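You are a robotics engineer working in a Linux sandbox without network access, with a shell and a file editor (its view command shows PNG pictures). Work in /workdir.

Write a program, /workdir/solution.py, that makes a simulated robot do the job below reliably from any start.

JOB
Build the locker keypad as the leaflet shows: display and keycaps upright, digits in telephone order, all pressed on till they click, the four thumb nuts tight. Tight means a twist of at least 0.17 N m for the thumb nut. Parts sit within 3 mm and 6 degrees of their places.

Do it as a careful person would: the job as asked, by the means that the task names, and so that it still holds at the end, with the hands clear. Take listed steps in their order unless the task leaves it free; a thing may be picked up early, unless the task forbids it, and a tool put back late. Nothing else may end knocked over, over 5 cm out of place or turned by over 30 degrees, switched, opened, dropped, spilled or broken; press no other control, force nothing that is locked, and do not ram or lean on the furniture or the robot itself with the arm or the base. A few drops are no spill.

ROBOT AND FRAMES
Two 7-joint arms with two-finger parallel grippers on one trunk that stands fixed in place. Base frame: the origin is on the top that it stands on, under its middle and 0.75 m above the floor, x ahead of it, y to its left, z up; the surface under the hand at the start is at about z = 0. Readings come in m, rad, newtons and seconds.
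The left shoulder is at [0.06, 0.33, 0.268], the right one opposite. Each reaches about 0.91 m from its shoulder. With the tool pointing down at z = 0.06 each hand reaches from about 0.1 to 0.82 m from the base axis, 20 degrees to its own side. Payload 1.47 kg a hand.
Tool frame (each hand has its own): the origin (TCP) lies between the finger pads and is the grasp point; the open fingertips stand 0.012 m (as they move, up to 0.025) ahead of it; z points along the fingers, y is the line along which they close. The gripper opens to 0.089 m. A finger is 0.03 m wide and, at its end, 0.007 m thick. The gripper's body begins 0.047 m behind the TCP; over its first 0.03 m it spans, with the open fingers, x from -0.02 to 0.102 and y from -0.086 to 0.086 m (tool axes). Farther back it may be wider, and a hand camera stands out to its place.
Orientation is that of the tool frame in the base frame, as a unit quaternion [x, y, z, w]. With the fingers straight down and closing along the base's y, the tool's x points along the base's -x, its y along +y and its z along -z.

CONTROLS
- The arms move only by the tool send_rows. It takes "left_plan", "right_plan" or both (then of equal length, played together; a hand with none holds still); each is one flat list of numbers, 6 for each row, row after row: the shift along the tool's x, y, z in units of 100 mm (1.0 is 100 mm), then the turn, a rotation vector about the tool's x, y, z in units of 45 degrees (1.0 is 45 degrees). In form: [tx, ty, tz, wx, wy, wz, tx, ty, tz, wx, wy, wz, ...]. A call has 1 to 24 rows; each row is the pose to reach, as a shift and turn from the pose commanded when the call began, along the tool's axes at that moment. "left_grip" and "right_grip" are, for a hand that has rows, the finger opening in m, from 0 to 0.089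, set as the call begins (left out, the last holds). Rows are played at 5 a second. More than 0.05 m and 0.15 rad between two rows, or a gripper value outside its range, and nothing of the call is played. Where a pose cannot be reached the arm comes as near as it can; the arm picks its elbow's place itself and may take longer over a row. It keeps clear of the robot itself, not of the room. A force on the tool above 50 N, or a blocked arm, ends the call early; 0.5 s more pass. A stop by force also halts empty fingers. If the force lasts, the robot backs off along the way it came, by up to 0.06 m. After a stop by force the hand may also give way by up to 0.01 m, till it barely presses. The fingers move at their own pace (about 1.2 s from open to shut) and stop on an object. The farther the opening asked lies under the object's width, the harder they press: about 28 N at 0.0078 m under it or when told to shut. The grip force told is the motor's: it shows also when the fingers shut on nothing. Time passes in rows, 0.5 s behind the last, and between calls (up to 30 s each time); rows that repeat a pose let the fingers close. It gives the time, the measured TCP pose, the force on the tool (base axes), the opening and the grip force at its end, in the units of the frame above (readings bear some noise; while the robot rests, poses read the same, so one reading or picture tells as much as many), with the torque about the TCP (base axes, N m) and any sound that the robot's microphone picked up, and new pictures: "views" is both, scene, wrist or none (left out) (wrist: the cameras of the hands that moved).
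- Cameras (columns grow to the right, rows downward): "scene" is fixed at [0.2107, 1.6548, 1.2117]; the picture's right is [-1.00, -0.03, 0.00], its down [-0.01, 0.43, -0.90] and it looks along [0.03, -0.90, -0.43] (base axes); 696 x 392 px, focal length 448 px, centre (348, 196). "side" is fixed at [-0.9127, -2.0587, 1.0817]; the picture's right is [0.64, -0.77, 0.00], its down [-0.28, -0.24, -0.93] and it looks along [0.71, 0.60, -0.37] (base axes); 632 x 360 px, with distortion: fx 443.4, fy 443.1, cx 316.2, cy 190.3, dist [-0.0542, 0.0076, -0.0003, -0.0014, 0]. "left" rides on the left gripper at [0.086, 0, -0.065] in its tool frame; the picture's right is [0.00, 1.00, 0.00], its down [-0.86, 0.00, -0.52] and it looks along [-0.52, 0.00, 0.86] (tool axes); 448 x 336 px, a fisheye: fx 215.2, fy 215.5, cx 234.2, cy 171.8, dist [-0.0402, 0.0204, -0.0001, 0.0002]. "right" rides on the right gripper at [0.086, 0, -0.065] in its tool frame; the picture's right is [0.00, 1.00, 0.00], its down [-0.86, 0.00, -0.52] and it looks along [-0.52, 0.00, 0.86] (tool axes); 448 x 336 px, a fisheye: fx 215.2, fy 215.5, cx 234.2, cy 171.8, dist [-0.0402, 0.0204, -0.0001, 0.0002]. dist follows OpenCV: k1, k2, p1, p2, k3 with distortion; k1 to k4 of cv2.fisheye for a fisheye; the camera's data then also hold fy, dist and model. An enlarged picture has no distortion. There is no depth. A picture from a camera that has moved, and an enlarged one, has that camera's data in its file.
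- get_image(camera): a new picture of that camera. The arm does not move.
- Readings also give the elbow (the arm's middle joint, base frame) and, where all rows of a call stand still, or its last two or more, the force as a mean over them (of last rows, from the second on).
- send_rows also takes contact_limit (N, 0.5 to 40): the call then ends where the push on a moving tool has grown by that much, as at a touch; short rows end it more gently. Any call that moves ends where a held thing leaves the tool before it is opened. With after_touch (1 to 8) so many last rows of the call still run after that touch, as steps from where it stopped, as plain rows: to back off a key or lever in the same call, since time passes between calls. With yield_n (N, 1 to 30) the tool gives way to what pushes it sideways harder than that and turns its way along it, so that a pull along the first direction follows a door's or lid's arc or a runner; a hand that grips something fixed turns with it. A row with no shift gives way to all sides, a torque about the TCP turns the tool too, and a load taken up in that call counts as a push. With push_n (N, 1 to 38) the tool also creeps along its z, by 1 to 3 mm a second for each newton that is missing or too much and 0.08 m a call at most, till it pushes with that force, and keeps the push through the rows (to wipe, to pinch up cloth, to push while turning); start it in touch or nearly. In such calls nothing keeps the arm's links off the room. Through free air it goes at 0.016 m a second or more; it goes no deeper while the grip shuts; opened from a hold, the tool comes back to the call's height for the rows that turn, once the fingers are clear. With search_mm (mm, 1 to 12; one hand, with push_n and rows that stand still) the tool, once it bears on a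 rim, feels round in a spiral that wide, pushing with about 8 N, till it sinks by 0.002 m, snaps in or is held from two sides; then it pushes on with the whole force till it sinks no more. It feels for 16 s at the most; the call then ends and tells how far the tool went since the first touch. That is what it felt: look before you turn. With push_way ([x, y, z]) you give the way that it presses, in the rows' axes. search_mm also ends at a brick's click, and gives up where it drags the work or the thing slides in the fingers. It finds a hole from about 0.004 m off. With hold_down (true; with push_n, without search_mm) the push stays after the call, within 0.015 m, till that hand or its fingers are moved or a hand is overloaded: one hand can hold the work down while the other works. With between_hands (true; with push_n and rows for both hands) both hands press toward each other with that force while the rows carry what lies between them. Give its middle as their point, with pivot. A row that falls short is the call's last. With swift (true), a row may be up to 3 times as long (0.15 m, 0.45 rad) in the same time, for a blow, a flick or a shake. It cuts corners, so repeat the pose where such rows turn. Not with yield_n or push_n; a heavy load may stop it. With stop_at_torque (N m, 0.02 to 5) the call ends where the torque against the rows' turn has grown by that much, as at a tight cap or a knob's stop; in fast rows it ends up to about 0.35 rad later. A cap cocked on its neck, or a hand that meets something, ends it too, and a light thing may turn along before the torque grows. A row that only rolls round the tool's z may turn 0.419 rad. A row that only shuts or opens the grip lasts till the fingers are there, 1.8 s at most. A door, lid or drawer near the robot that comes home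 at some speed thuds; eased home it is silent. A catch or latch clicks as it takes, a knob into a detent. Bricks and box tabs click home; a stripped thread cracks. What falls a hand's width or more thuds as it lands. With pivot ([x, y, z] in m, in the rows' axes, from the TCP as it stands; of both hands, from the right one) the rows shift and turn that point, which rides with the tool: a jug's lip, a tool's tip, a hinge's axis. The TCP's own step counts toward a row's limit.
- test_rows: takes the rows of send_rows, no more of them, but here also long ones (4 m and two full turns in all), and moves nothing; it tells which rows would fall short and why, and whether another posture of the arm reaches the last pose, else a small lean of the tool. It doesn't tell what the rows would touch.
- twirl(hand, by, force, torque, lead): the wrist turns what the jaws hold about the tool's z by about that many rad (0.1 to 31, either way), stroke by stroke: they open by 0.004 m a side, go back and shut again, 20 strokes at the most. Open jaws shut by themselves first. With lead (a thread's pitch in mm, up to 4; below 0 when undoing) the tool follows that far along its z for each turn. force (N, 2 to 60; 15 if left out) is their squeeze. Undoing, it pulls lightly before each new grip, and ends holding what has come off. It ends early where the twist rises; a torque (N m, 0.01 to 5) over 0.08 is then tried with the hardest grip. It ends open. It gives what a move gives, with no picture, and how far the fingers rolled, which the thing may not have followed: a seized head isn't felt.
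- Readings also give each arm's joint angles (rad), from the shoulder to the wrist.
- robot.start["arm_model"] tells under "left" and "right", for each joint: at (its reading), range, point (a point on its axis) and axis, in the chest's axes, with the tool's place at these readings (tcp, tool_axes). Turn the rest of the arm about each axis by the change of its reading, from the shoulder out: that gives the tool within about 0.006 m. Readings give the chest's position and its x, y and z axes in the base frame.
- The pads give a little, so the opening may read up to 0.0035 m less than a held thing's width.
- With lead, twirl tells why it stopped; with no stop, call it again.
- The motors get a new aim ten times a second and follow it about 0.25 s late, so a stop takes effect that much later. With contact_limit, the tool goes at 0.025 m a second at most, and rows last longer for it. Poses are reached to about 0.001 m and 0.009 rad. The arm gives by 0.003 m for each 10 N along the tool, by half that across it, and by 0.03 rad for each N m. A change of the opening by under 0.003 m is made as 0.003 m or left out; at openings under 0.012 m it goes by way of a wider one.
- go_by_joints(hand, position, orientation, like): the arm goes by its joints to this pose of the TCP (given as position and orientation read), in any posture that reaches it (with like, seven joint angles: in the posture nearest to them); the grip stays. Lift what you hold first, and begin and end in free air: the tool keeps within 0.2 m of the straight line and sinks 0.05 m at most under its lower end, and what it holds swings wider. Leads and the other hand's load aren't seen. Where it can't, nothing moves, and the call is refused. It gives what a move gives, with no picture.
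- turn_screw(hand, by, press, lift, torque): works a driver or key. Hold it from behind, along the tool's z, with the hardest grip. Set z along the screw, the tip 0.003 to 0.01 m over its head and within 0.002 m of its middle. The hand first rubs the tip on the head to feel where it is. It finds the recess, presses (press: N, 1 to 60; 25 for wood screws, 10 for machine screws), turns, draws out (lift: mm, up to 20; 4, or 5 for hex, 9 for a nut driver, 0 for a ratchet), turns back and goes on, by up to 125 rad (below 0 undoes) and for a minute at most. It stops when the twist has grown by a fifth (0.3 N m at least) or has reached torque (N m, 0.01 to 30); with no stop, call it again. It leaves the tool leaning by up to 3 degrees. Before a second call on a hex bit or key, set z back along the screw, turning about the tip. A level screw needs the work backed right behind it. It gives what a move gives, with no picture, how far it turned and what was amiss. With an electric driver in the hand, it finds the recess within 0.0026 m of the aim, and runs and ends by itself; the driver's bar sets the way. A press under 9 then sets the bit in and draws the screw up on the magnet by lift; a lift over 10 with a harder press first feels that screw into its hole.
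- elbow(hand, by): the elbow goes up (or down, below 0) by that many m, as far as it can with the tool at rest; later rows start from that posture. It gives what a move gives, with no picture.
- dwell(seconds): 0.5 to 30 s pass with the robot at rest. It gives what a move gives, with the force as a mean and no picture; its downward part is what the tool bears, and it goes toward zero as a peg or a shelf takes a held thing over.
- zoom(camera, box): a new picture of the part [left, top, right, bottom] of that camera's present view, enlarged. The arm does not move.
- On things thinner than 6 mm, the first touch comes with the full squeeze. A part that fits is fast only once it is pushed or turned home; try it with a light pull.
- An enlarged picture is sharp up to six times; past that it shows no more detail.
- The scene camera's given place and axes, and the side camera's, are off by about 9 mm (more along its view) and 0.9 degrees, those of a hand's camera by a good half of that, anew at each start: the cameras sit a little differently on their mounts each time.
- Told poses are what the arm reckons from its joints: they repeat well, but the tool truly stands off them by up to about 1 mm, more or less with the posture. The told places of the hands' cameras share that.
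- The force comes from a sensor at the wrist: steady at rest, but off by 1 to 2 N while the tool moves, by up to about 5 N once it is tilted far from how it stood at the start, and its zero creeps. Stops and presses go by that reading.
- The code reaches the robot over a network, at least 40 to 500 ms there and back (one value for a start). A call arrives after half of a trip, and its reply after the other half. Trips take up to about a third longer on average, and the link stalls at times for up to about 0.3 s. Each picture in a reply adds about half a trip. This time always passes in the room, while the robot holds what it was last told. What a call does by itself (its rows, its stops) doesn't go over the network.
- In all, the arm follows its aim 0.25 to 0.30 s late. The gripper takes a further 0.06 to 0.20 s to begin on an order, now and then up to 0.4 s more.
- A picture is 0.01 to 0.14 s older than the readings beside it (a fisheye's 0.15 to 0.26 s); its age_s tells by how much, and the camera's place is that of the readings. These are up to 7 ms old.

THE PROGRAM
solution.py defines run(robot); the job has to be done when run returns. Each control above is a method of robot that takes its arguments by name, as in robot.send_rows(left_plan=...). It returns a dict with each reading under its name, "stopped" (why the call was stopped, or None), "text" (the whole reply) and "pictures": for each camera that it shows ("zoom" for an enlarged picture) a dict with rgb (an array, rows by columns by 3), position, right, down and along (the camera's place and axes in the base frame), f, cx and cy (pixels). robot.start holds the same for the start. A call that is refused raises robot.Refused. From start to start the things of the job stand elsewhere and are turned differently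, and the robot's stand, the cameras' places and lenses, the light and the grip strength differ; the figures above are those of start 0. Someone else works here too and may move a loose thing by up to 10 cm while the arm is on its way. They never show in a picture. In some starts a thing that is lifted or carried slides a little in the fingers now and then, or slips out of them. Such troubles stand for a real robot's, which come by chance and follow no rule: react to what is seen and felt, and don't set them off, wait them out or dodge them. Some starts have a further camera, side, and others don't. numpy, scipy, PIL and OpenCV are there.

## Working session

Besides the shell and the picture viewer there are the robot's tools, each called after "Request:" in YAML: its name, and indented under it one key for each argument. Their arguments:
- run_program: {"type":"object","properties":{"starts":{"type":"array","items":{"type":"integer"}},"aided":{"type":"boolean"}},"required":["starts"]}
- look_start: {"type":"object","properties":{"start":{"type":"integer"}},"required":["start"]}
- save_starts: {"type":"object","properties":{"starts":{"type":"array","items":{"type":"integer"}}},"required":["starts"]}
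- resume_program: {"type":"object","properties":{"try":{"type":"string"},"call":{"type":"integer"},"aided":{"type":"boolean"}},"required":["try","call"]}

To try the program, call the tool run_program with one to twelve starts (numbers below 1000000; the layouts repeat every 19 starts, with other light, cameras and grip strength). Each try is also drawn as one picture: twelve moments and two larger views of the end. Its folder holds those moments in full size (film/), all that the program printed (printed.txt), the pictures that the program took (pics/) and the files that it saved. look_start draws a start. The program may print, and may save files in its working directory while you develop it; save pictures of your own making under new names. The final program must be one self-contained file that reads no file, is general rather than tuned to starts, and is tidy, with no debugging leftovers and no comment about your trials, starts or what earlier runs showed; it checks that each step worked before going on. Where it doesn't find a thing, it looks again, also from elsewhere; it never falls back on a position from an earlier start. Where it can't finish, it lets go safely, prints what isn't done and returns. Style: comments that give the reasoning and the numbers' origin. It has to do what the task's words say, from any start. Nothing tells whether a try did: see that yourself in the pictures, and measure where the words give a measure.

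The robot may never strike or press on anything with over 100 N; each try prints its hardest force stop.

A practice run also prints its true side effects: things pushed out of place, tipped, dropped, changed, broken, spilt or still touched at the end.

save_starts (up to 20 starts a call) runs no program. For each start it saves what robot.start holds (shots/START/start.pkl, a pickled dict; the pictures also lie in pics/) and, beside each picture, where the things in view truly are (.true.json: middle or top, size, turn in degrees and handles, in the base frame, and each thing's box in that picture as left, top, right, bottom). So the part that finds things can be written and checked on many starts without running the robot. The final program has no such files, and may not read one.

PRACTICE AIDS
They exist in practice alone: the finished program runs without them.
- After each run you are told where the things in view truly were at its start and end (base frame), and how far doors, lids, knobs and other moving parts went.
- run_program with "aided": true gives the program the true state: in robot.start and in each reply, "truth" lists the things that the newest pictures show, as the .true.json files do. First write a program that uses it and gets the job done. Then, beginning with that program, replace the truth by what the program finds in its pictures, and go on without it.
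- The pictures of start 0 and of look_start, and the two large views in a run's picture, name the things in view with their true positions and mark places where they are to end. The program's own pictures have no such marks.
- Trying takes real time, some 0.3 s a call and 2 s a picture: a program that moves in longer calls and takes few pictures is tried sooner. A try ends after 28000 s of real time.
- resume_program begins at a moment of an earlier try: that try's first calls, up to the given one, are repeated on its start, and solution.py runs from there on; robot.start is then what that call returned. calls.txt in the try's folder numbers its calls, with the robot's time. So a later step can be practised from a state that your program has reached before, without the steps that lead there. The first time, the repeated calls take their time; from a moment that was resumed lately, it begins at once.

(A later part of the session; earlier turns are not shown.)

```bash
cd /workdir; cat src/d_arm.py; cat src/f_handling.py
```

```text
# ---------------------------------------------------------------- the arms

CAMERA = Pose((0.086, 0, -0.065), turn(-np.arctan2(0.5165, 0.8563) * Y) @ turn(90 * DEG * Z))
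OUT_OF_REACH = 0.045  # the strain beyond which an arm does not get to a pose


def tip_length(opening):
    """How far the fingertips stand ahead of the TCP; the linkage draws them back as it opens."""
    return np.interp(opening, [0, 0.028, 0.04, 0.06, 0.089], [0.0248, 0.0246, 0.0237, 0.0206, 0.012])


def gripper(opening, camera=True):
    """The hand as blocks in the tool frame: per side the pad, its backing and two steps of
    the linkage; then the body, and the camera with its bracket and counterweight."""
    h, t = opening / 2 / MM, tip_length(opening) / MM
    solids = [block((-24, 34), (-54, 54), (-150, -46))]
    for s in (1, -1):
        solids += [block((-15, 15), (s * h, s * (h + 7)), (t - 52, t)),
                   block((-9, 9), (s * h, s * (h + 14)), (t - 40, t - 9)),
                   block((-14, 14), (s * h, s * (h + 28)), (t - 56, t - 36)),
                   block((-14, 14), (s * h, s * min(h + 52, 86)), (-80, t - 56))]
    if camera:
        solids += [block((72, 110), (-16, 16), (-102, -57)), block((-56, 75), (-19, 19), (-132, -77)),
                   block((-42, 42), (-52, 52), (-260, -150))]
    return solids


def aimed(target, distance, R, ahead, aside):
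    """The tool's pose that has the target this far from the camera, at these angles off the tool's z."""
    return Pose(target - R @ (CAMERA.p + distance * unit(np.array([-np.tan(ahead), np.tan(aside), 1]))), R)


class Arm:
    """One arm with its camera. All moves are given in the base frame and sent relative to
    the measured pose, so that repeating a move corrects what is left of its error."""

    def __init__(self, robot, name, readings):
        self.robot, self.name, self.readings = robot, name, readings
        self.side = 1 if name == "left" else -1
        chest = Pose(readings["chest position"], np.array(readings["chest axes"]).T)
        self.shoulder = chest.apply(robot.start["arm_model"][name]["point"][0])
        self.lens = robot.start["pictures"][name]
        self.mount, self.snaps = Pose(), 0
        self.held, self.hold = None, Pose()  # the part in the fingers and its pose in the tool frame

    def read(self, what):
        return self.readings[f"{self.name}_{what}"]

    @property
    def pose(self):
        return Pose(self.read("position"), Rotation.from_quat(self.read("orientation")).as_matrix())

    @property
    def opening(self):
        return self.read("opening")

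    def call(self, control, **arguments):
        reply = getattr(self.robot, control)(**arguments)
        self.readings.update(reply)
        self.snaps += "snap" in str(reply.get("heard"))
        return reply

    def rows(self, poses):
        """The poses as rows, whose turns count on past half a turn instead of flipping over."""
        back, rows, last = self.pose.inverse(), [], np.zeros(3)
        for pose in poses:
            step = back @ pose
            twist = rotvec(step.R)
            last = min((twist + k * 2 * np.pi * unit(twist) for k in (0, -1, 1)), key=lambda v: np.linalg.norm(v - last))
            rows += [*step.p / 0.1, *last / (45 * DEG)]
        return [float(v) for v in rows]

    def play(self, poses, grip=None, **options):
        if grip is not None:
            options[f"{self.name}_grip"] = float(grip)
        return self.call("send_rows", **{f"{self.name}_plan": self.rows(poses)}, **options)

    def twist(self, pose):
        """The last joint's angle at this pose with the elbow upright, give or take full turns."""
        offset = pose.p - self.shoulder
        return wrap(self.side * (lean_and_yaw(pose.R)[1] - np.arctan2(offset[1], offset[0])) - np.pi)

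    def to_wrist(self, pose):
        """The level way from the column to the wrist, which is 247 mm behind the TCP."""
        return (pose.apply(-0.247 * Z) - self.shoulder) * [1, 1, 0]

    def strain(self, pose):
        """How far (m) the wrist is outside the ring round the column in which the arm moves with ease."""
        out = np.linalg.norm(self.to_wrist(pose))
        return max(0.24 - out, out - 0.66, 0)

    def awkwardness(self, pose):
        """A price, in seconds, for coming near the end of the reach or of the last joint."""
        return 10 * (self.strain(pose) / 0.02) ** 2 + 30 * max(abs(self.twist(pose)) - 2.6, 0)

    def effort(self, pose):
        """About how many seconds it takes to get to a pose, with its awkwardness."""
        spin = abs(self.twist(pose) - self.read("joint angles")[6])
        return max(np.linalg.norm(pose.p - self.pose.p) / 0.2, spin / 0.65) + self.awkwardness(pose)

    def reaches(self, goals):
        """Whether the arm can go through these goals, as the robot itself reckons."""
        poses = self.route(goals, 0.1, 0.4)
        if max(map(self.strain, poses)) > max(OUT_OF_REACH, self.strain(self.pose)):
            return False
        some = [poses[round(k)] for k in np.linspace(0, len(poses) - 1, min(len(poses), 24))]
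        return "short" not in self.robot.test_rows(**{f"{self.name}_plan": self.rows(some)})["text"]

    def route(self, goals, stride=0.04, stride_angle=0.13):
        """Rows through the goals: straight lines for the hand (or what it holds) that bend round the
        arm's own column, with the yaw turning the way that keeps the last joint inside its +-175 degrees."""
        here, poses = self.pose, []
        joint = self.read("joint angles")[6]
        twist = joint + wrap(self.twist(here) - joint)
        pivot = self.hold.p * [1, 1, 0]
        for goal in goals:
            # The elbow can swing to lend the joint some 0.3 rad, which spares a full turn.
            new_twist = twist + wrap(self.twist(goal) - twist)
            if abs(new_twist) > np.pi + 0.3:
                new_twist = wrap(new_twist)
            (lean, yaw), (new_lean, new_yaw) = lean_and_yaw(here.R), lean_and_yaw(goal.R)
            a, b = (here.p - self.shoulder)[:2], (goal.p - self.shoulder)[:2]
            rough = self.side * (new_twist - twist) + np.arctan2(b[1], b[0]) - np.arctan2(a[1], a[0])
            spin = rough + wrap(new_yaw - yaw - rough)
            s = np.linspace(0, 1, 50)
            path = np.linspace(here.apply(pivot), goal.apply(pivot), 50)
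            offsets = (path - self.shoulder)[:, :2]
            least = np.interp(s, [0, 0.3, 0.7, 1], np.minimum(0.26, np.linalg.norm(offsets[[0, 0, -1, -1]], axis=1)))
            path[:, :2] += unit(offsets) * np.maximum(least - np.linalg.norm(offsets, axis=1), 0)[:, None]
            angle = np.hypot(spin, np.linalg.norm(new_lean - lean)) + 0.5 * abs(spin) * np.linalg.norm(new_lean - lean)
            length = 49 * np.linalg.norm(np.diff(path, axis=0), axis=1).max() + angle * np.linalg.norm(pivot)
            count = max(1, int(np.ceil(max(length / stride, angle / stride_angle))))
            for f in np.arange(1, count + 1) / count:
                R = turn(lean + f * (new_lean - lean)) @ down(yaw + f * spin)
                poses.append(Pose([np.interp(f, s, axis) for axis in path.T] - R @ pivot, R))
            here, twist = goal, new_twist
        return poses

    def move(self, *goals, grip=None, stride=0.04):
        """Goes through the goals in free air. The last pose is held for two more rows, as the
        arm lags by 0.3 s and a picture shows what was up to 0.26 s ago."""
        poses = self.route(goals, stride)
        poses += poses[-1:] * 2
        for first in range(0, len(poses), 24):
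            reply = self.play(poses[first:first + 24], grip)
            if reply["stopped"]:
                raise Trouble(f"the {self.name} arm was {reply['stopped']}")
            if gap(self.pose, poses[first:first + 24][-1])[0] > 0.012:
                raise Trouble(f"the {self.name} arm fell short of its aim")

    def feel(self, goal, limit, stride):
        """Goes to the goal, unless it meets something with this force (N) first."""
        poses = self.route([goal], stride)
        for first in range(0, len(poses), 24):
            reply = self.play(poses[first:first + 24], contact_limit=limit)
            if reply["stopped"]:
                break
        return reply

    def settle(self, goal):
        """Goes to the goal as exactly as can be. The motors' aim lies on a grid of 1 mm and half
        a degree, so only corrections by whole steps of it have a sure effect."""
        self.move(goal)
        for _ in range(3):
            here = self.pose
            shift = np.round((goal.p - here.p) / MM * 0.9) * MM
            twist = np.round(rotvec(goal.R @ here.R.T) / (0.5 * DEG) * 0.75) * 0.5 * DEG
            if not shift[:2].any() and not twist.any():
                break
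            self.play([Pose(here.p + shift, turn(twist) @ here.R)])

    def raise_elbow(self):
        """The elbow drifts sideways, where it hampers the arm; this brings it back over the wrist's line."""
        if abs(np.cross(unit(self.to_wrist(self.pose)), self.read("elbow") - self.shoulder)[2]) > 0.12:
            self.call("elbow", hand=self.name, by=0.15)

    def grip(self, opening):
        return self.play([self.pose], grip=opening)

    def release(self, opening):
        self.grip(opening)
        self.held, self.hold = None, Pose()

    def withdraw(self):
        """Draws the open fingers away from a part, halfway between straight up and straight back."""
        away = unit(Z - self.pose.R[:, 2])
        self.play(self.route([self.pose.shifted(0.015 * away), self.pose.shifted(0.055 * away)], 0.01))

    def look(self, target, half):
        """An enlarged picture that spans half (m) to each side of the target."""
        camera = self.pose @ CAMERA @ self.mount
        q = camera.inverse().apply(target)
        off_axis = np.arctan2(np.hypot(*q[:2]), q[2])
        bend = 1 + sum(k * off_axis ** (2 * i + 2) for i, k in enumerate(self.lens["dist"]))
        middle = [self.lens["cx"], self.lens["cy"]] + self.lens["f"] * off_axis * bend * unit(q[:2])
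        size = np.array(self.lens["rgb"].shape[1::-1])
        reach = np.clip(self.lens["f"] * np.arctan2(half, np.linalg.norm(q)), 24, size[1] / 2)
        middle = np.clip(middle, reach, size - reach)
        reply = self.robot.zoom(camera=self.name, box=[round(v) for v in np.r_[middle - reach, middle + reach]])
        return View(reply["pictures"]["zoom"], self)


# ---------------------------------------------------------------- picking up and setting down

Grip = collections.namedtuple("Grip", "centres width depth yaws release")

# Per part: the points that it may be gripped round, its width there, how far the fingertips go
# past that point, the tool's yaws, and the opening that lets it go once it is fitted (all in mm).
# The plate is taken by a flange and the board by its middle switch, with the camera over
# a long side: from there the board leaves the housing in sight.
GRIPS = {BOARD: Grip([(-4, 0, 2)], 16, 0, (90, 270), 27),
         PLATE: Grip([(0, 83.75, 3), (0, -83.75, 3)], 2.5, 0, (0, 180), 16),
         DISPLAY: Grip([(0, 0, 0)], 40, -1, (90, 270), 44),
         CAP: Grip([(0, 0, 0)], 28, 0.5, range(0, 360, 90), 32),
         NUT: Grip([(0, 0, 0)], 24.4, 4, range(0, 360, 20), 34)}

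# The tilts (degrees) from which a part that is let go settles upright, on its side or upside
# down, with a good margin to its tipping angles, and the price of the regrips that follow.
RESTS = {CAP: [(0, 30, 0), (90, 15, 10), (180, 30, 20)],
         NUT: [(0, 20, 0), (90, 12, 10), (180, 25, 20)],
         DISPLAY: [(0, 25, 0)]}

# The hand's height for taking a big part back: one that has slid may dangle by its edge.
HIGH = 0.2


def grip_pose(shape, centre, yaw, pitch, offset, deeper):
    """The tool's pose in the part's frame, pitched about the closing line, with the part an
    offset along the pads and deeper between them than usual (degrees and mm)."""
    grip, R = GRIPS[shape], down(yaw * DEG, pitch * DEG)
    return Pose(MM * np.array(centre) - R @ (offset * MM, 0, tip_length(grip.width * MM) - (grip.depth + deeper) * MM), R)


def square_in_hand(shape, hold):
    """Whether a part that is held like this can be pushed straight onto its seat."""
    if shape in BIG:
        return True
    usual = grip_pose(shape, (0, 0, 0), 0, 0, 0, 0).inverse()
    return -hold.R[2, 2] > np.cos(13 * DEG) and abs(hold.p[0]) < 7.5 * MM and hold.p[2] - usual.p[2] < 4.5 * MM


def ways_down(shape, hold):
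    """How a held part can be left on a flat top: (price, the hand's lean, the part's height when
    it is let go, the drop from there), the best first."""
    corners = np.vstack([np.c_[solid.corners, np.full(8, 1.5 * MM if solid.high[2] > 0 else 6 * MM)]
                         for solid in gripper(GRIPS[shape].width * MM)])
    ways = []
    for lean in np.arange(-75, 46, 5):
        R = down(0, lean * DEG)
        lying = R @ hold.R
        height = shape.depth(lying)
        drop = max(0, (corners[:, 3] - (corners[:, :3] - hold.p) @ R[2]).max() - height)
        for rest, allowed, price in RESTS[shape]:
            off = abs(Pose(R=lying).tilt / DEG - rest)
            if off <= allowed and drop < 5 * MM:
                ways.append((price + 3 * (off / allowed) ** 2 + abs(lean) / 40 + drop / (2 * MM), lean * DEG, height + drop, drop))
    return sorted(ways)


@functools.cache
def price_of_hold(shape, pitch, offset, deeper):
    """The trouble that a grip leaves: none if the part can go straight to its seat."""
    grip = GRIPS[shape]
    hold = grip_pose(shape, grip.centres[0], grip.yaws[0], pitch, offset, deeper).inverse()
    unsure = abs(offset) / 6 + max(-deeper, 0) / 3
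    direct = unsure + abs(pitch) / 10 if square_in_hand(shape, hold) else np.inf
    ways = [] if shape in BIG else ways_down(shape, hold)
    return direct, 7 + unsure / 2 + (ways[0][0] if ways else np.inf)


class Handling(Finding):
    """Gets a loose part into a hand so that it can be fitted, by way of regrips if it lies awkwardly."""

    def seat(self, part, label=None):
        """Where the part belongs; the heights are those of the parts' origins in the finished keypad."""
        housing, board, label = self.fitted[0], self.has(BOARD), label or part.label
        if part.shape in BIG:
            return housing.pose @ Pose((14 if part.shape is BOARD else 28.5) * MM * Z)
        if part.shape is NUT:
            return housing.pose @ Pose(np.r_[label, 38] * MM)
        if part.shape is DISPLAY:
            return board.pose @ Pose((94 * MM, 0, 9 * MM))
        return board.pose @ Pose(np.r_[KEY_PLACES[KEY_ORDER.index(label)], 24.6] * MM)

    def on_seat(self, part, hold):
        """The tool's pose that has the part on its seat. A nut is put on in the middle of the hand's swing."""
        seat = self.seat(part)
        if part.shape is NUT:
            seat = flat(*seat.p, part.swing.mean() + Pose(R=FINGERS_DOWN @ hold.R).yaw)
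        return seat @ hold.inverse()

    def assign(self, arm, part):
        """Settles which arm fits the part: this one, unless the seat is a strain for it. A nut
        gets a bare stud, and the range of yaws that the hand can swing through there."""
        taken = [other.label for other in self.fitted]  # a cap whose sign is among these was misread
        labels = [label for label in (STUD_PLACES if part.shape is NUT else [part.label]) if label and label not in taken]
        options = [(max(fitter.strain(Pose(self.seat(part, label).p, FINGERS_DOWN)), 0.015), fitter is not arm, k, fitter, label)
                   for k, label in enumerate(labels) for fitter in self.arms]
        part.fitter, part.label = min(options)[3:] if options else (arm, None)
        if part.shape is NUT:
            place, solids = self.seat(part).p + 0.02 * Z, self.solids(part)
            yaws = np.arctan2(*(place - part.fitter.shoulder)[1::-1]) + np.arange(20, 341, 10) * DEG
            runs = ndimage.label([clearance([Pose(place + up * Z, down(yaw)) for up in (0, 0.04)], hand_points(36), solids) > 1.5 * MM
                                  for yaw in yaws])[0]
            if not runs.any():
                raise Trouble("there is no room round a stud")
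            part.swing = yaws[runs == np.bincount(runs)[1:].argmax() + 1][[0, -1]]
            log('stud', part.label, part.fitter.name, np.degrees(part.swing))

    def price_of_fitting(self, arm, part, hold):
        """How awkward it is to fit the part held like this; infinite where it cannot be done.
        The fingers' blocks are a little larger than the fingers, so they may overlap a neighbour by 0.7 mm."""
        if part.label is None or arm is not part.fitter or not square_in_hand(part.shape, hold):
            return np.inf
        tool = self.on_seat(part, hold)
        room = clearance([tool, tool.shifted(0.03 * Z)], hand_points(GRIPS[part.shape].release), self.solids(part))
        if room < -0.7 * MM or abs(arm.twist(tool)) > 3.0 or arm.strain(tool) > OUT_OF_REACH:
            return np.inf
        return 2 * max(0.8 - room / MM, 0) + arm.awkwardness(tool) / 5 * (part.shape is not NUT)

    def grips(self, arm, part):
        """All ways to take the part, the best first: (price, what names the hand's orientation, the tool's
        pose, the hold, whether the part is to go straight to its seat). A part that leans may also be
        taken with the closing line nearer to level; the pads then square it."""
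        shape, options = part.shape, []
        small = shape not in BIG
        for centre, yaw in itertools.product(GRIPS[shape].centres, GRIPS[shape].yaws):
            axis = part.pose.R @ down(yaw * DEG)[:, 1]
            for level in (0, 0.5, 1) if abs(axis[2]) > 0.1 else (1,):
                squaring = swing(axis, unit(axis * [1, 1, 1 - level]))
                squared = Pose(part.pose.p, turn(squaring) @ part.pose.R)
                for pitch in range(-180, 180, 10) if small else (0,):
                    tool = squared @ grip_pose(shape, centre, yaw, pitch, 0, 0)
                    if (np.linalg.norm(squaring) > 28 * DEG or abs(axis[2]) > 0.8 or tool.R[2, 2] > -0.3
                            or arm.strain(tool) > OUT_OF_REACH):
                        continue
                    price = np.linalg.norm(squaring) / (8 * DEG) + 2 * (1 + tool.R[2, 2]) + arm.effort(tool) / 5
                    for shifts in itertools.product((0, 3, -3, 6, -6, 11, -11), (0, 3, -3, -5.5)) if small else [(0, 0)]:
                        options += [(price + more, (level, centre, yaw, pitch), squared, shifts, direct)
                                    for more, direct in zip(price_of_hold(shape, pitch, *shifts), (True, False))
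                                    if more < np.inf]
        for price, name, squared, shifts, direct in sorted(options, key=lambda option: option[0]):
            tool = grip_pose(shape, *name[1:], *shifts)
            yield price, name, squared @ tool, tool.inverse(), direct

    def best_grips(self, arm, part):
        """The best few grips that have room round them, each with the hand turned another way:
        (price, the tool's pose, the hold, the opening)."""
        width = round(GRIPS[part.shape].width)
        others = [solid for solid in self.solids(part) if solid.distance(part.pose.p) < 0.35]
        best = {}
        for price, name, tool, hold, direct in self.grips(arm, part):
            prices = sorted(grip[0] for grip in best.values())
            if len(prices) >= 8 and price > prices[2] or prices and price > prices[0] + 30:
                break
            for opening, cramped in ((width + 16, 0), (width + 9, 0.5)):
                to_beat = best.get(name, [np.inf])[0]
                points = hand_points(opening)
                if price + cramped < to_beat and clearance([tool], points, others) > MM:
                    room = clearance([tool @ Pose(-k * 0.012 * Z) for k in range(5)], points, others + part.solids())
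                    total = price + cramped + max(3.5 - room / MM, 0) + (self.price_of_fitting(arm, part, hold) if direct else 0)
                    if room > MM and total < to_beat:
                        best[name] = total, tool, hold, opening * MM
        return sorted(best.values(), key=lambda grip: grip[0])[:8]

    def rough_grips(self, arm, part):
        """The same for a small part that lies too cramped for a square grip: it is taken from above,
        across whatever width it shows. The pads will turn it, so they need room to close further."""
        corners = np.vstack([solid.corners for solid in part.shape.placed(part.pose)]) - part.pose.p
        others = [solid for solid in self.solids(part) if solid.distance(part.pose.p) < 0.35]
        grips = []
        for yaw, lean in itertools.product(range(0, 360, 15), (0, -15, 15)):
            R = down(yaw * DEG, lean * DEG)
            width = round(2 * abs(corners @ R[:, 1]).max() / MM)
            points, options = np.vstack([hand_points(width + 8), hand_points(width - 6)]), []
            for offset, depth in itertools.product((0, 6, -6, 11, -11), (5, 1, -2)) if width < 70 else ():
                tool = Pose(part.pose.p - R @ (offset * MM, 0, tip_length(width * MM) - depth * MM), R)
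                room = clearance([tool, tool @ Pose(-0.02 * Z)], points, others)
                if room > MM and arm.strain(tool) < OUT_OF_REACH:
                    unseen = hidden(part.pose.p, tool.apply(CAMERA.p - 0.05 * Z), others)
                    price = (offset / 5) ** 2 - depth / 3 + abs(lean) / 30 + max(3.5 - room / MM, 0) + 5 * unseen
                    options.append((price + arm.effort(tool) / 5, tool, tool.inverse() @ part.pose, (width + 8) * MM))
            grips += sorted(options, key=lambda grip: grip[0])[:1]
        return sorted(grips, key=lambda grip: grip[0])[:8]

    def pick(self, arm, part, views):
        """Takes up a part that has just been examined in these views. After a rough grip it is left
        without a label, so that it is set down in the open and examined anew."""
        shape, grips = part.shape, self.best_grips(arm, part)
        rough = not grips and shape not in BIG
        if rough:
            grips, part.label = self.rough_grips(arm, part), None
            log('ROUGH')
        aims = [Aim(tool @ Pose(-0.05 * Z), [tool, tool.shifted(0.055 * Z)], opening) for _, tool, _, opening in grips]
        log('grips', [round(g[0], 1) for g in grips])
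        _, tool, hold, _ = grips[self.reach(arm, aims, f"grip the {shape.name}")]
        log('grip', ps(tool), 'lean', round(np.degrees(np.arccos(np.clip(-tool.R[2, 2], -1, 1)))), 'hold', hs(hold), arm.opening, 'strain', round(arm.strain(tool), 3))
        # A last look from right above, as someone may have moved the part meanwhile.
        view = arm.look(part.pose.p, 0.12 if shape in BIG else 0.06)
        freedom = ON_A_SURFACE if shape in BIG else ANYHOW * np.repeat([0.5, 0.02 if shape is NUT else 0.5], 3)
        pose = locate(part.outline, part.pose, views + [view], freedom)[0]
        still_there = fit(part.outline, pose, [view], (4, 2), ANYHOW * 0.1)[1]
        log('last look', ps(pose), round(still_there, 2)); note([view], part.outline, pose, 'last')
        if still_there < 0.45:
            raise Trouble(f"the {shape.name} is not where it was")
        tool, part.pose = pose @ part.pose.inverse() @ tool, pose
        arm.move(tool @ Pose(-0.022 * Z))
        arm.feel(tool, 4, 4 * MM)
        if gap(arm.pose, tool)[0] > 3 * MM:
            raise Trouble(f"a finger met something on its way to the {shape.name}")
        arm.grip(0)
        log('gripped', arm.opening, (arm.pose.inverse() @ tool).p * 1000)
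        if not rough or arm.opening < 8 * MM:
            self.check_grip(arm, shape)
        # The pads centre the part along the closing line and leave it where it is otherwise.
        arm.held, arm.hold = part, hold.shifted((arm.pose.inverse() @ tool).p * [1, 0, 1])
        self.loose.remove(part)
        arm.move(arm.pose.shifted(0.01 * Z), arm.pose.shifted(0.055 * Z), stride=0.012)
        if not rough:
            self.second_opinion(arm, self.see_hold(arm))

    @staticmethod
    def check_grip(arm, shape):
        """The pads give by up to 3.5 mm, and a nut's knurls or a slight skew add to the width."""
        width = GRIPS[shape].width * MM
        if not max(width - 3.5 * MM, 1.5 * MM) < arm.opening < width + 5 * MM:
            raise Trouble(f"the {shape.name} is not rightly in the fingers")

    def see_hold(self, arm):
        """Measures how the part sits in the fingers now; it can slide along the pads and turn between them."""
        part, expected = arm.held, arm.pose @ arm.hold
        self.check_grip(arm, part.shape)
        view = arm.look(expected.p, 0.13 if part.shape in BIG else 0.06 if part.shape is DISPLAY else 0.032)
        freedom = np.array([3 * MM, MM, 2 * MM, 0.03, 0.04, 0.01] if part.shape in BIG else [5 * MM, MM, 3 * MM, 0.02, 0.2, 0.02])
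        pose, share = locate(part.outline, expected, [view], freedom, arm.pose.R)
        if share < 0.65:
            log('   hold?', hs(arm.pose.inverse() @ pose), round(share, 2))
            wider = locate(part.outline, expected, [view], freedom * [2.5, 1, 3, 1.5, 2, 1.5], arm.pose.R, count=300)
            pose, share = wider if wider[1] > share + 0.05 else (pose, share)
        log('hold', hs(arm.hold), '->', hs(arm.pose.inverse() @ pose), round(share, 2)); note([view], part.outline, pose, 'hold')
        if share < 0.5:
            raise Trouble(f"the {part.shape.name} is not rightly in the fingers")
        arm.hold = arm.pose.inverse() @ pose
        return view

    @staticmethod
    def second_opinion(arm, view):
        """In the fingers a small part is seen from nearer than ever. A print that now reads
        otherwise than before leaves the part without a label, so that it is examined anew."""
        part, pose = arm.held, arm.pose @ arm.hold
        if part.shape is NUT and gap(way_up(pose, [view]), pose)[1] > 90 * DEG:
            log('DOUBT')
            arm.hold = arm.hold @ Pose(R=turn(np.pi * X))
        elif part.label in INK:
            upright, label, correlation = read_print(part.shape, pose, [view])
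            log('   in hand', label, round(correlation, 2))
            if correlation > 0.55 and (label != part.label or gap(upright, pose)[1] > 45 * DEG):
                log('DOUBT')
                part.label = None

    def free_spots(self, arms):
        """Places on the mat with room all round, those best that are roomy, near the first arm's
        hand, and at a handy 0.4 m from the arms' columns."""
        spots = self.mat.apply([(x, y, 0.01) for x in np.arange(0.05, 0.32, 0.02) for y in np.arange(-0.41, 0.42, 0.02)])
        room = np.min([solid.distance(spots) for solid in self.solids(floors=False)], 0)
        prices = np.linalg.norm(spots - arms[0].pose.p, axis=1) - 8 * np.minimum(room, 0.07)
        prices += 3 * np.max([abs(np.linalg.norm((spots - arm.shoulder)[:, :2], axis=1) - 0.4) for arm in arms], 0)
        chosen = []
        for k in np.argsort(prices):
            if room[k] > 0.035 and all(np.linalg.norm(spots[k] - other) > 0.06 for other in chosen):
                chosen.append(spots[k])
        return chosen[:5]

    def places_to_leave(self, arm, opening):
        """The best few of (the tool's pose, the drop from there) for leaving the held part: a big
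        one where it came from, a small one on a free spot, as upright as the hand can turn it."""
        part, options = arm.held, []
        if part.shape in BIG:
            return [(part.pose @ arm.hold.inverse(), 0)]
        lowest = max(part.shape.depth(FINGERS_DOWN @ arm.hold.R), tip_length(arm.opening) - arm.hold.p[2] + 2 * MM)
        ways = ways_down(part.shape, arm.hold) or [(0, 0, lowest, 0)]
        for (price, lean, height, drop), (rank, spot), yaw in itertools.product(
                ways, enumerate(self.free_spots([arm, part.fitter])), range(0, 360, 30)):
            R = down(yaw * DEG, lean)
            tool = Pose((*spot[:2], MAT_TOP + height) - R @ arm.hold.p, R)
            if arm.strain(tool) < OUT_OF_REACH:
                options.append((price + rank / 3 + arm.effort(tool) / 5, tool, drop))
        points, solids = self.load(arm, opening), self.solids(floors=False)
        free = ((tool, drop) for _, tool, drop in sorted(options, key=lambda option: option[0])
                if clearance([tool, tool @ Pose(-0.04 * Z)], points, solids) > 6 * MM)
        return list(itertools.islice(free, 8))

    def set_down(self, arm):
        """Leaves the held part on the mat, feeling for the touch."""
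        part, opening = arm.held, max(GRIPS[arm.held.shape].width * MM, arm.opening) + 12 * MM
        places = self.places_to_leave(arm, opening)
        aims = [Aim(tool.shifted((HIGH - tool.p[2] if part.shape in BIG else 0.035) * Z), [tool]) for tool, _ in places]
        tool, drop = places[self.reach(arm, aims, f"set the {part.shape.name} down")]
        log('set down', ps(tool), 'lean', round(np.degrees(np.arccos(np.clip(-tool.R[2, 2], -1, 1)))), 'part', ps(tool @ arm.hold), 'drop', drop * 1000)
        if not arm.feel(tool.shifted(5 * MM * Z), 3, 4 * MM)["stopped"]:
            arm.feel(tool.shifted(-MM * Z * (drop == 0)), 2.5, MM)
        part.pose, part.rough, part.fallen, part.label = arm.pose @ arm.hold, part.shape not in BIG, False, None
        self.loose.append(part)
        arm.release(opening)
        arm.withdraw()
```

```bash
cd /workdir; sed -n 1,170p runs/044_start96/log.txt | cut -c1-220; cat exp.py; cat mk.sh
```

```text
[28 24 46] find big front plate (364.77 418.88 24.18 | yaw -0.13 lean -0.37 0.24) 0.81
[31 34 56]    elbow
[44 48 98] find big circuit board (361.76 -23.52 9.12 | yaw -0.12 lean -0.90 0.20) 0.68
[44 48 99] find big circuit board (480.97 163.93 14.98 | yaw -179.76 lean 0.66 2.59) 0.25
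[44 48 100] find big circuit board (330.29 150.11 22.72 | yaw -0.30 lean 0.79 -1.43) 0.22
[62 80 151] find big housing (361.69 180.64 11.65 | yaw 0.23 lean 0.07 -1.14) 0.82
[62 80 155] find big keypad (361.69 180.64 11.65 | yaw 0.23 lean 0.07 -1.14) 0.82
[62 80 174] find big circuit board (359.85 -9.00 12.04 | yaw 0.13 lean -0.16 0.09) 0.72
[62 80 178] find big circuit board (367.56 397.55 17.98 | yaw 0.09 lean -3.50 0.55) 0.21
[62 80 180] find big circuit board (359.88 -8.79 12.49 | yaw 0.16 lean 0.12 -0.07) 0.72
[62 80 200] find big front plate (369.02 415.09 23.46 | yaw 0.09 lean -0.06 0.12) 0.88
[62 80 232] survey (200.17 178.55 11.99 | yaw 0.08 lean 0.01 0.00) [('c', [360.0, -9.0]), ('f', [369.0, 415.0]), ('d', [471.0, 610.0]), ('k', [277.0, -285.0]), ('k', [176.0, -134.0]), ('k', [179.0, -271.0]), ('k', [183.0
[62 80 232] ===== circuit board right (360.40 -8.80 14.09 | yaw 0.03 lean -0.04 0.02)
[68 114 258] big (360.14 -9.33 13.99 | yaw 0.01 lean 0.15 0.15) 0.98
[68 114 258] grips [np.float64(1.5), np.float64(2.1)]
[70 117 261] grip (356.14 -9.40 40.68 | yaw 90.01 lean -179.85 -0.05) lean 0 hold (-0.0 -4.0 26.7 | p 0.0 r 0.0) 0.0324 strain 0
[71 117 263] last look (360.17 -9.44 13.97 | yaw 0.02 lean 0.13 0.12) 0.98
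[74 122 268] gripped 0.016 [-0.1   0.45 -0.15]
[76 124 272] hold (-0.1 -4.0 26.5 | p 0.0 r 0.0) -> (-0.0 -4.6 26.5 | p 0.4 r -0.1) 0.94
[79 128 278] hold (-0.0 -4.6 26.5 | p 0.4 r -0.1) -> (-0.2 -4.8 26.3 | p 0.3 r -0.1) 0.93
[80 128 280] keypad (361.44 180.15 11.78 | yaw 0.05 lean 0.00 -0.00) 0.97
[83 133 289]    rel (0.49 0.27 18.89 | yaw -0.05 lean 0.14 -0.22) [0.0, 0.0, -2.0] 0
[83 133 289]    pre False
[84 138 296]    rel (0.35 0.22 -0.11 | yaw 0.11 lean 0.23 -0.14) [-0.1, -0.1, -1.6] 0
[92 145 307] keypad (361.69 180.54 11.70 | yaw 0.00 lean 0.01 0.00) 0.96
[92 145 307] seated (-0.03 0.19 13.90 | yaw -0.02 lean 0.07 0.04) 0.95
[92 145 307] CHECKPOINT 92 2 rss 222 cpu 50
[92 145 307] ===== display left (471.38 610.23 16.00 | yaw 39.96 lean 0.00 0.00)
[101 157 321] examine display (471.88 610.78 12.75 | yaw 40.00 lean 8.05 -10.36) 0.56 2
[101 157 321]    read display 0.24 (471.88 610.78 12.75 | yaw -140.00 lean 8.05 -10.36)
[104 160 325] examine display (471.93 610.73 12.58 | yaw 39.99 lean 7.72 -8.95) 0.52 3
[104 160 325]    read display 0.33 (471.93 610.73 12.58 | yaw -140.01 lean 7.72 -8.95)
[104 160 325]    again display 0.71 0.98 (472.09 609.92 20.40 | yaw -140.02 lean 0.19 0.06)
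[104 160 326] grips [np.float64(0.1), np.float64(1.0), np.float64(1.2), np.float64(1.2), np.float64(2.0), np.float64(2.0), np.float64(7.7), np.float64(7.7)]
[106 163 329] grip (472.14 609.86 45.10 | yaw 129.98 lean -137.79 -115.53) lean 0 hold (0.0 0.0 24.7 | p 0.0 r 0.0) 0.056 strain 0
[107 163 331] last look (472.16 609.86 20.54 | yaw -140.04 lean 0.17 0.10) 1.0
[110 168 335] gripped 0.04 [-0.3  -0.28 -0.04]
[112 170 339] hold (-0.3 0.0 24.7 | p 0.0 r 0.0) -> (0.2 0.6 24.5 | p 0.0 r 0.4) 1.0
[112 170 339]    in hand display 0.64
[115 175 347] hold (0.2 0.6 24.5 | p 0.0 r 0.4) -> (-0.2 -0.0 24.7 | p 0.2 r 0.5) 1.0
[117 175 351] keypad (361.54 179.38 11.71 | yaw -0.13 lean 0.08 -0.00) 0.93
[117 175 351]    board (-0.16 -0.01 0.00 | yaw -0.01 lean -0.00 -0.00) 1.0
[120 180 357]    rel (0.34 -0.18 12.71 | yaw 0.00 lean 0.18 -0.08) [0.1, 0.0, -0.2] 0
[120 180 357]    pre False
[121 184 362]    rel (0.62 -0.33 1.11 | yaw 0.08 lean 0.09 0.00) [0.0, 0.3, 1.0] 0
[122 186 366]    rel (0.30 -0.47 -0.79 | yaw 0.08 lean -0.23 -0.64) [-2.3, 0.8, 25.4] 1
[122 186 366]    pushed True
[124 189 370] CHECKPOINT 124 3 rss 222 cpu 54
[124 189 370] ===== front plate left (368.99 414.91 23.24 | yaw 0.07 lean 0.08 0.03)
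[130 194 377] big (369.52 415.14 22.55 | yaw -0.07 lean 0.10 0.01) 1.0
[130 194 377] grips [np.float64(1.0), np.float64(1.4), np.float64(2.9), np.float64(3.7)]
[132 199 383] grip (369.43 331.39 50.34 | yaw 179.93 lean -0.21 -179.99) lean 0 hold (-0.0 -83.8 27.8 | p 0.0 r 0.0) 0.0179 strain 0
[133 199 384] last look (369.70 414.87 22.65 | yaw -0.07 lean 0.11 -0.00) 0.99
[136 204 390] gripped 0.0029 [ 0.2   0.28 -0.03]
[138 206 395] hold (0.2 -83.8 27.8 | p 0.0 r 0.0) -> (0.5 -82.9 29.0 | p 0.0 r -0.9) 0.95
[141 209 401] hold (0.5 -82.9 29.0 | p 0.0 r -0.9) -> (0.4 -83.0 28.9 | p 0.1 r -0.9) 0.98
[142 209 403] keypad (361.70 179.35 12.00 | yaw -0.05 lean 0.00 0.00) 0.8
[146 215 413]    rel (0.22 -0.44 18.09 | yaw 0.04 lean -0.08 -0.02) [0.1, 0.2, -3.8] 0
[146 215 413]    pre False
[147 218 417]    rel (0.88 -1.07 12.80 | yaw -0.19 lean 0.27 -0.48) [0.1, 0.5, -1.3] 0
[148 221 425]    rel (0.73 -0.10 10.45 | yaw -0.07 lean 5.31 -0.38) [0.1, -0.2, -0.1] 0
[149 221 426] hold (0.4 -83.0 28.9 | p 0.1 r -0.9) -> (0.2 -82.9 27.8 | p -0.3 r -0.3) 0.98
[149 221 427]    rel (0.53 -0.34 11.47 | yaw -0.01 lean 5.85 -0.81) [0.1, -0.2, -0.1] 0
[149 221 427] AGAIN
[153 225 436] hold (0.2 -82.9 27.8 | p -0.3 r -0.3) -> (0.3 -82.8 28.6 | p -0.4 r -0.8) 0.99
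[154 225 437] keypad (361.57 179.14 12.00 | yaw -0.03 lean 0.00 0.00) 0.8
[157 231 446]    rel (0.26 -0.13 19.88 | yaw -0.13 lean 0.10 0.02) [0.2, 0.1, -3.7] 0
[157 231 446]    pre False
[158 233 452]    rel (0.71 0.25 12.68 | yaw -0.02 lean 1.13 -0.44) [-0.2, -0.1, -1.3] 0
[159 236 460]    rel (0.08 0.12 10.24 | yaw 0.19 lean 4.23 -0.90) [0.7, -1.1, -1.5] 0
[160 236 461] hold (0.3 -82.8 28.6 | p -0.4 r -0.8) -> (0.4 -83.0 27.3 | p -0.8 r 0.0) 0.95
[160 236 461]    rel (0.23 0.24 11.56 | yaw 0.10 lean 5.05 -1.23) [0.7, -1.1, -1.5] 0
[160 236 461] AGAIN
[164 240 469] hold (0.4 -83.0 27.3 | p -0.8 r 0.0) -> (0.6 -82.8 28.8 | p -0.8 r -1.0) 0.99
[165 240 471] keypad (361.66 179.44 12.00 | yaw -0.03 lean 0.00 0.00) 0.8
[168 246 478]    rel (-0.01 0.66 19.47 | yaw -0.24 lean 0.26 0.09) [0.3, -0.2, -3.6] 0
[168 246 478]    pre False
[169 248 482]    rel (0.70 0.37 15.44 | yaw -0.25 lean 0.72 0.09) [0.0, -0.2, -1.0] 0
[170 251 489]    rel (0.57 -0.00 10.81 | yaw 0.17 lean 4.96 -1.06) [0.1, -1.5, -0.4] 0
[171 251 491] hold (0.6 -82.8 28.8 | p -0.8 r -1.0) -> (0.4 -82.9 28.2 | p -0.7 r -0.4) 0.97
[171 251 491]    rel (0.36 -0.01 11.47 | yaw 0.06 lean 5.53 -0.98) [0.1, -1.5, -0.4] 0
[171 251 491] AGAIN
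[172 254 495] TROUBLE the front plate would not go home 
Looking anew, as the front plate would not go home.
[176 260 504] set down (369.33 331.75 50.06 | yaw 107.79 lean -105.85 -144.45) lean 1 part (369.70 414.87 22.65 | yaw -0.07 lean 0.11 -0.00) drop 0
[184 278 526]    elbow
[202 292 553] find big keypad (360.76 182.23 13.57 | yaw 0.63 lean 1.69 -1.37) 0.56
[202 292 554] find big keypad (368.88 417.51 -0.68 | yaw 0.17 lean 0.60 -0.23) 0.34
[202 292 555] find big keypad (360.27 182.34 14.74 | yaw 0.58 lean 1.59 -0.96) 0.55
[202 292 555] find big keypad (360.59 181.15 13.90 | yaw 0.35 lean 0.07 -0.20) 0.57
[202 292 556] find big keypad (359.70 183.37 19.00 | yaw 0.51 lean 1.18 -0.55) 0.53
[202 292 557] find big keypad (361.53 182.89 22.66 | yaw 1.07 lean -1.57 -1.01) 0.5
[202 292 557] find big keypad (359.40 181.82 10.93 | yaw 3.01 lean -7.11 0.38) 0.38
[202 292 558] find big keypad (361.32 182.97 21.68 | yaw 2.81 lean -1.29 -0.79) 0.46
[202 292 558] find big keypad (358.27 178.46 15.97 | yaw -1.54 lean 3.35 -1.73) 0.33
[202 292 558] find big keypad (361.05 183.47 14.13 | yaw 1.09 lean 3.10 -2.12) 0.56
[202 292 559] find big keypad (357.18 182.31 11.44 | yaw -0.12 lean 6.33 2.26) 0.41
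[202 292 559] find big keypad (363.89 181.77 12.76 | yaw -0.37 lean 4.11 4.43) 0.4
[202 292 560] find big keypad (358.94 183.81 22.97 | yaw 0.22 lean 0.17 0.45) 0.48
[202 292 560] find big keypad (359.20 182.77 18.08 | yaw 1.24 lean 3.50 -3.62) 0.48
[202 292 561] find big keypad (360.75 184.28 21.36 | yaw 0.56 lean 4.99 0.80) 0.51
[202 292 561] find big keypad (357.52 182.65 24.14 | yaw 1.04 lean 1.28 -1.64) 0.47
[202 292 562] find big keypad (362.65 180.75 16.97 | yaw -0.33 lean -1.28 2.33) 0.46
[202 292 562] find big keypad (360.04 183.55 17.67 | yaw 1.16 lean 5.08 -0.20) 0.6
[202 292 563] find big keypad (362.21 182.62 15.51 | yaw -0.85 lean 1.52 1.79) 0.44
[202 292 564] find big keypad (361.35 183.57 20.24 | yaw 1.84 lean 0.11 1.66) 0.46
[202 292 565] find big keypad (360.75 181.97 14.30 | yaw 0.32 lean 3.83 1.72) 0.5
[202 292 565] find big keypad (357.81 182.93 15.67 | yaw 0.77 lean 4.43 -3.19) 0.43
[202 292 565] find big keypad (360.04 180.96 13.47 | yaw 0.37 lean -0.11 -0.63) 0.57
[202 292 566] find big keypad (359.01 175.99 18.54 | yaw 0.25 lean -8.70 -0.09) 0.43
[202 292 567] find big keypad (358.83 180.98 15.18 | yaw 1.72 lean -0.27 -4.68) 0.44
[202 292 568] find big keypad (357.67 182.73 18.41 | yaw 1.60 lean 3.79 -3.05) 0.44
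[202 292 569] find big keypad (360.60 183.36 14.16 | yaw 2.67 lean 7.84 -0.11) 0.46
[202 292 570] find big keypad (359.21 183.37 11.22 | yaw -0.12 lean 4.42 -1.08) 0.46
[202 292 570] find big keypad (357.35 181.41 13.91 | yaw -0.22 lean 0.27 1.86) 0.48
[202 292 571] find big keypad (360.70 182.85 14.41 | yaw 0.64 lean 2.35 -1.31) 0.57
[202 292 572] find big keypad (358.44 181.95 18.42 | yaw 0.51 lean 0.00 -2.68) 0.48
[202 292 573] find big keypad (358.05 173.03 9.50 | yaw 0.07 lean -9.65 1.95) 0.37
[202 292 574] find big keypad (358.10 179.79 16.89 | yaw 2.67 lean 0.67 -3.36) 0.37
[202 292 580] find big front plate (369.12 416.30 23.31 | yaw 0.06 lean 0.94 0.17) 0.89
[202 292 590] survey (200.17 178.55 11.99 | yaw 0.08 lean 0.01 0.00) [('f', [369.0, 416.0]), ('k', [277.0, -285.0]), ('k', [179.0, -270.0]), ('k', [176.0, -132.0]), ('k', [183.0, 53.0]), ('k', [403.0, -285.0]), ('k', [55
[202 292 590] ===== front plate left (369.12 416.23 22.81 | yaw 0.06 lean 0.51 0.03)
[208 326 616] big (369.94 416.12 22.63 | yaw 0.03 lean 0.19 -0.06) 0.99
[208 326 616] grips [np.float64(0.8), np.float64(1.2), np.float64(4.2), np.float64(5.0)]
[210 331 620] grip (369.95 332.37 50.41 | yaw -179.97 lean -0.09 179.94) lean 0 hold (-0.0 -83.8 27.8 | p 0.0 r 0.0) 0.0179 strain 0
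[211 331 622] last look (370.03 415.97 22.69 | yaw 0.01 lean 0.19 -0.05) 0.99
[214 336 627] gripped 0.0032 [ 0.13  0.08 -0.18]
[216 338 632] hold (0.1 -83.8 27.6 | p 0.0 r 0.0) -> (0.3 -82.9 28.8 | p 0.3 r -0.9) 0.92
[219 340 638] hold (0.3 -82.9 28.8 | p 0.3 r -0.9) -> (0.0 -82.8 28.7 | p 0.3 r -0.9) 0.98
[220 340 640] keypad (361.44 179.85 12.02 | yaw -0.01 lean 0.00 -0.00) 0.77
[223 346 647]    rel (0.40 0.13 19.62 | yaw -0.11 lean 0.02 -0.13) [0.3, 0.1, -3.9] 0
[223 346 647]    pre False
[224 348 652]    rel (0.16 0.29 13.92 | yaw -0.11 lean 0.36 -0.24) [0.0, -0.5, -1.0] 0
[225 352 661]    rel (0.20 -0.18 10.35 | yaw 0.14 lean 5.06 0.67) [0.5, -1.5, -1.3] 0
[226 352 662] hold (0.0 -82.8 28.7 | p 0.3 r -0.9) -> (0.4 -82.8 27.8 | p -1.3 r -0.3) 0.97
[226 352 662]    rel (0.53 -0.33 11.29 | yaw 0.05 lean 5.64 -0.99) [0.5, -1.5, -1.3] 0
[226 352 662] AGAIN
[230 357 671] hold (0.4 -82.8 27.8 | p -1.3 r -0.3) -> (0.5 -83.0 28.8 | p -1.3 r -1.0) 0.97
[231 357 672] keypad (361.49 179.81 12.00 | yaw -0.05 lean 0.00 0.00) 0.83
[235 363 682]    rel (0.23 -0.53 18.40 | yaw -0.07 lean 0.01 0.17) [0.3, 0.0, -3.9] 0
[235 363 682]    pre False
[236 366 687]    rel (0.63 -0.01 12.64 | yaw -0.20 lean 0.92 -0.29) [0.4, -0.7, -1.6] 0
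[237 369 695]    rel (-0.91 -0.01 4.31 | yaw 0.02 lean 2.53 1.08) [0.5, -0.1, -1.8] 0
[238 369 697] hold (0.5 -83.0 28.8 | p -1.3 r -1.0) -> (0.6 -82.9 27.1 | p -2.4 r -0.0) 0.92
[238 369 697]    rel (-0.73 -0.20 6.00 | yaw 0.01 lean 3.53 -0.04) [0.5, -0.1, -1.8] 0
[238 369 697] AGAIN
[242 373 704] hold (0.6 -82.9 27.1 | p -2.4 r -0.0) -> (0.6 -82.6 28.9 | p -2.4 r -0.9) 0.98
[243 373 707] keypad (361.40 179.68 12.00 | yaw -0.01 lean 0.00 0.00) 0.8
[248 380 717]    rel (0.18 0.04 19.54 | yaw 0.19 lean 0.09 0.16) [0.4, 0.3, -3.9] 0
[248 380 717]    pre False
[249 384 724]    rel (-0.25 0.36 5.06 | yaw 0.05 lean 1.01 -0.41) [-0.3, -0.4, -1.7] 0
[250 402 759]    rel (-0.12 2.56 3.05 | yaw -1.80 lean 2.23 0.14) [-4.0, 3.5, 6.5] 0
[251 402 760] hold (0.6 -82.6 28.9 | p -2.4 r -0.9) -> (-1.2 -82.9 28.3 | p -2.5 r -1.1) 0.96
[251 402 760]    rel (-1.90 2.88 3.65 | yaw -0.66 lean 2.11 0.03) [-4.0, 3.5, 6.5] 0
[251 402 760] AGAIN
[252 404 764] TROUBLE the front plate would not go home 
Looking anew, as the front plate would not go home.
[256 410 772] set down (370.29 332.45 49.16 | yaw 124.35 lean -84.68 -155.73) lean 3 part (370.03 415.97 22.69 | yaw 0.01 lean 0.19 -0.05) drop 0
[281 439 815] find big keypad (358.84 183.93 11.80 | yaw -0.31 lean -0.26 0.23) 0.72
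[281 439 816] find big keypad (370.50 415.81 2.94 | yaw -1.17 lean -1.72 1.30) 0.34
[281 439 817] find big keypad (358.74 183.95 11.79 | yaw -0.32 lean -0.22 0.34) 0.71
[281 439 817] find big keypad (359.69 182.65 14.50 | yaw -0.69 lean -1.52 -0.39) 0.58
[281 439 818] find big keypad (358.80 183.96 11.92 | yaw -0.32 lean -0.21 0.28) 0.72
[281 439 818] find big keypad (359.68 184.28 12.70 | yaw -0.63 lean -0.36 0.58) 0.6
[281 439 819] find big keypad (358.57 182.67 11.20 | yaw 0.56 lean -3.39 1.14) 0.56
[281 439 819] find big keypad (357.98 183.63 12.22 | yaw -0.14 lean -0.90 -0.57) 0.58
[281 439 820] find big keypad (364.96 184.10 12.88 | yaw -0.28 lean 0.18 -0.19) 0.5
[281 439 820] find big keypad (359.38 181.95 13.73 | yaw -0.01 lean -3.30 0.19) 0.61
[281 439 820] find big keypad (356.72 188.36 9.06 | yaw -0.46 lean 7.06 -2.81) 0.43
[281 439 821] find big keypad (358.14 181.65 13.19 | yaw 0.99 lean 0.77 0.48) 0.44


RESUME = None
def run(robot):
    import sys; sys.stdout = open('log.txt', 'w', buffering=1)
    robot = Spy(robot)
    d = None
    if RESUME and robot.start['t'] > 1:
        d = _pickle.load(open('/workdir/runs/' + RESUME, 'rb'))
        robot.start['arm_model'] = d['model']; robot.start['pictures'] = dict(zip(('left', 'right'), d['lens'])); robot.count = d['count']
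    job = _job[0] = Job(robot)
    if d: restore(job, d)
    try: job.build(); job.to_do() or log('UNREAD', job.inspect()); job.stand_clear()
    except Exception:
        import traceback; traceback.print_exc(file=sys.stdout)
    log('END', len(job.fitted), _time.process_time())
    print('END', [(s.name, n) for s, n in job.to_do()], job.left.readings['t'], file=sys.__stdout__)
#!/bin/bash
cd /workdir; cat src/[a-w]_*.py src/x_*.py ${1:-exp.py} > solution.py; python3 -c "import ast;ast.parse(open('solution.py').read())"
```

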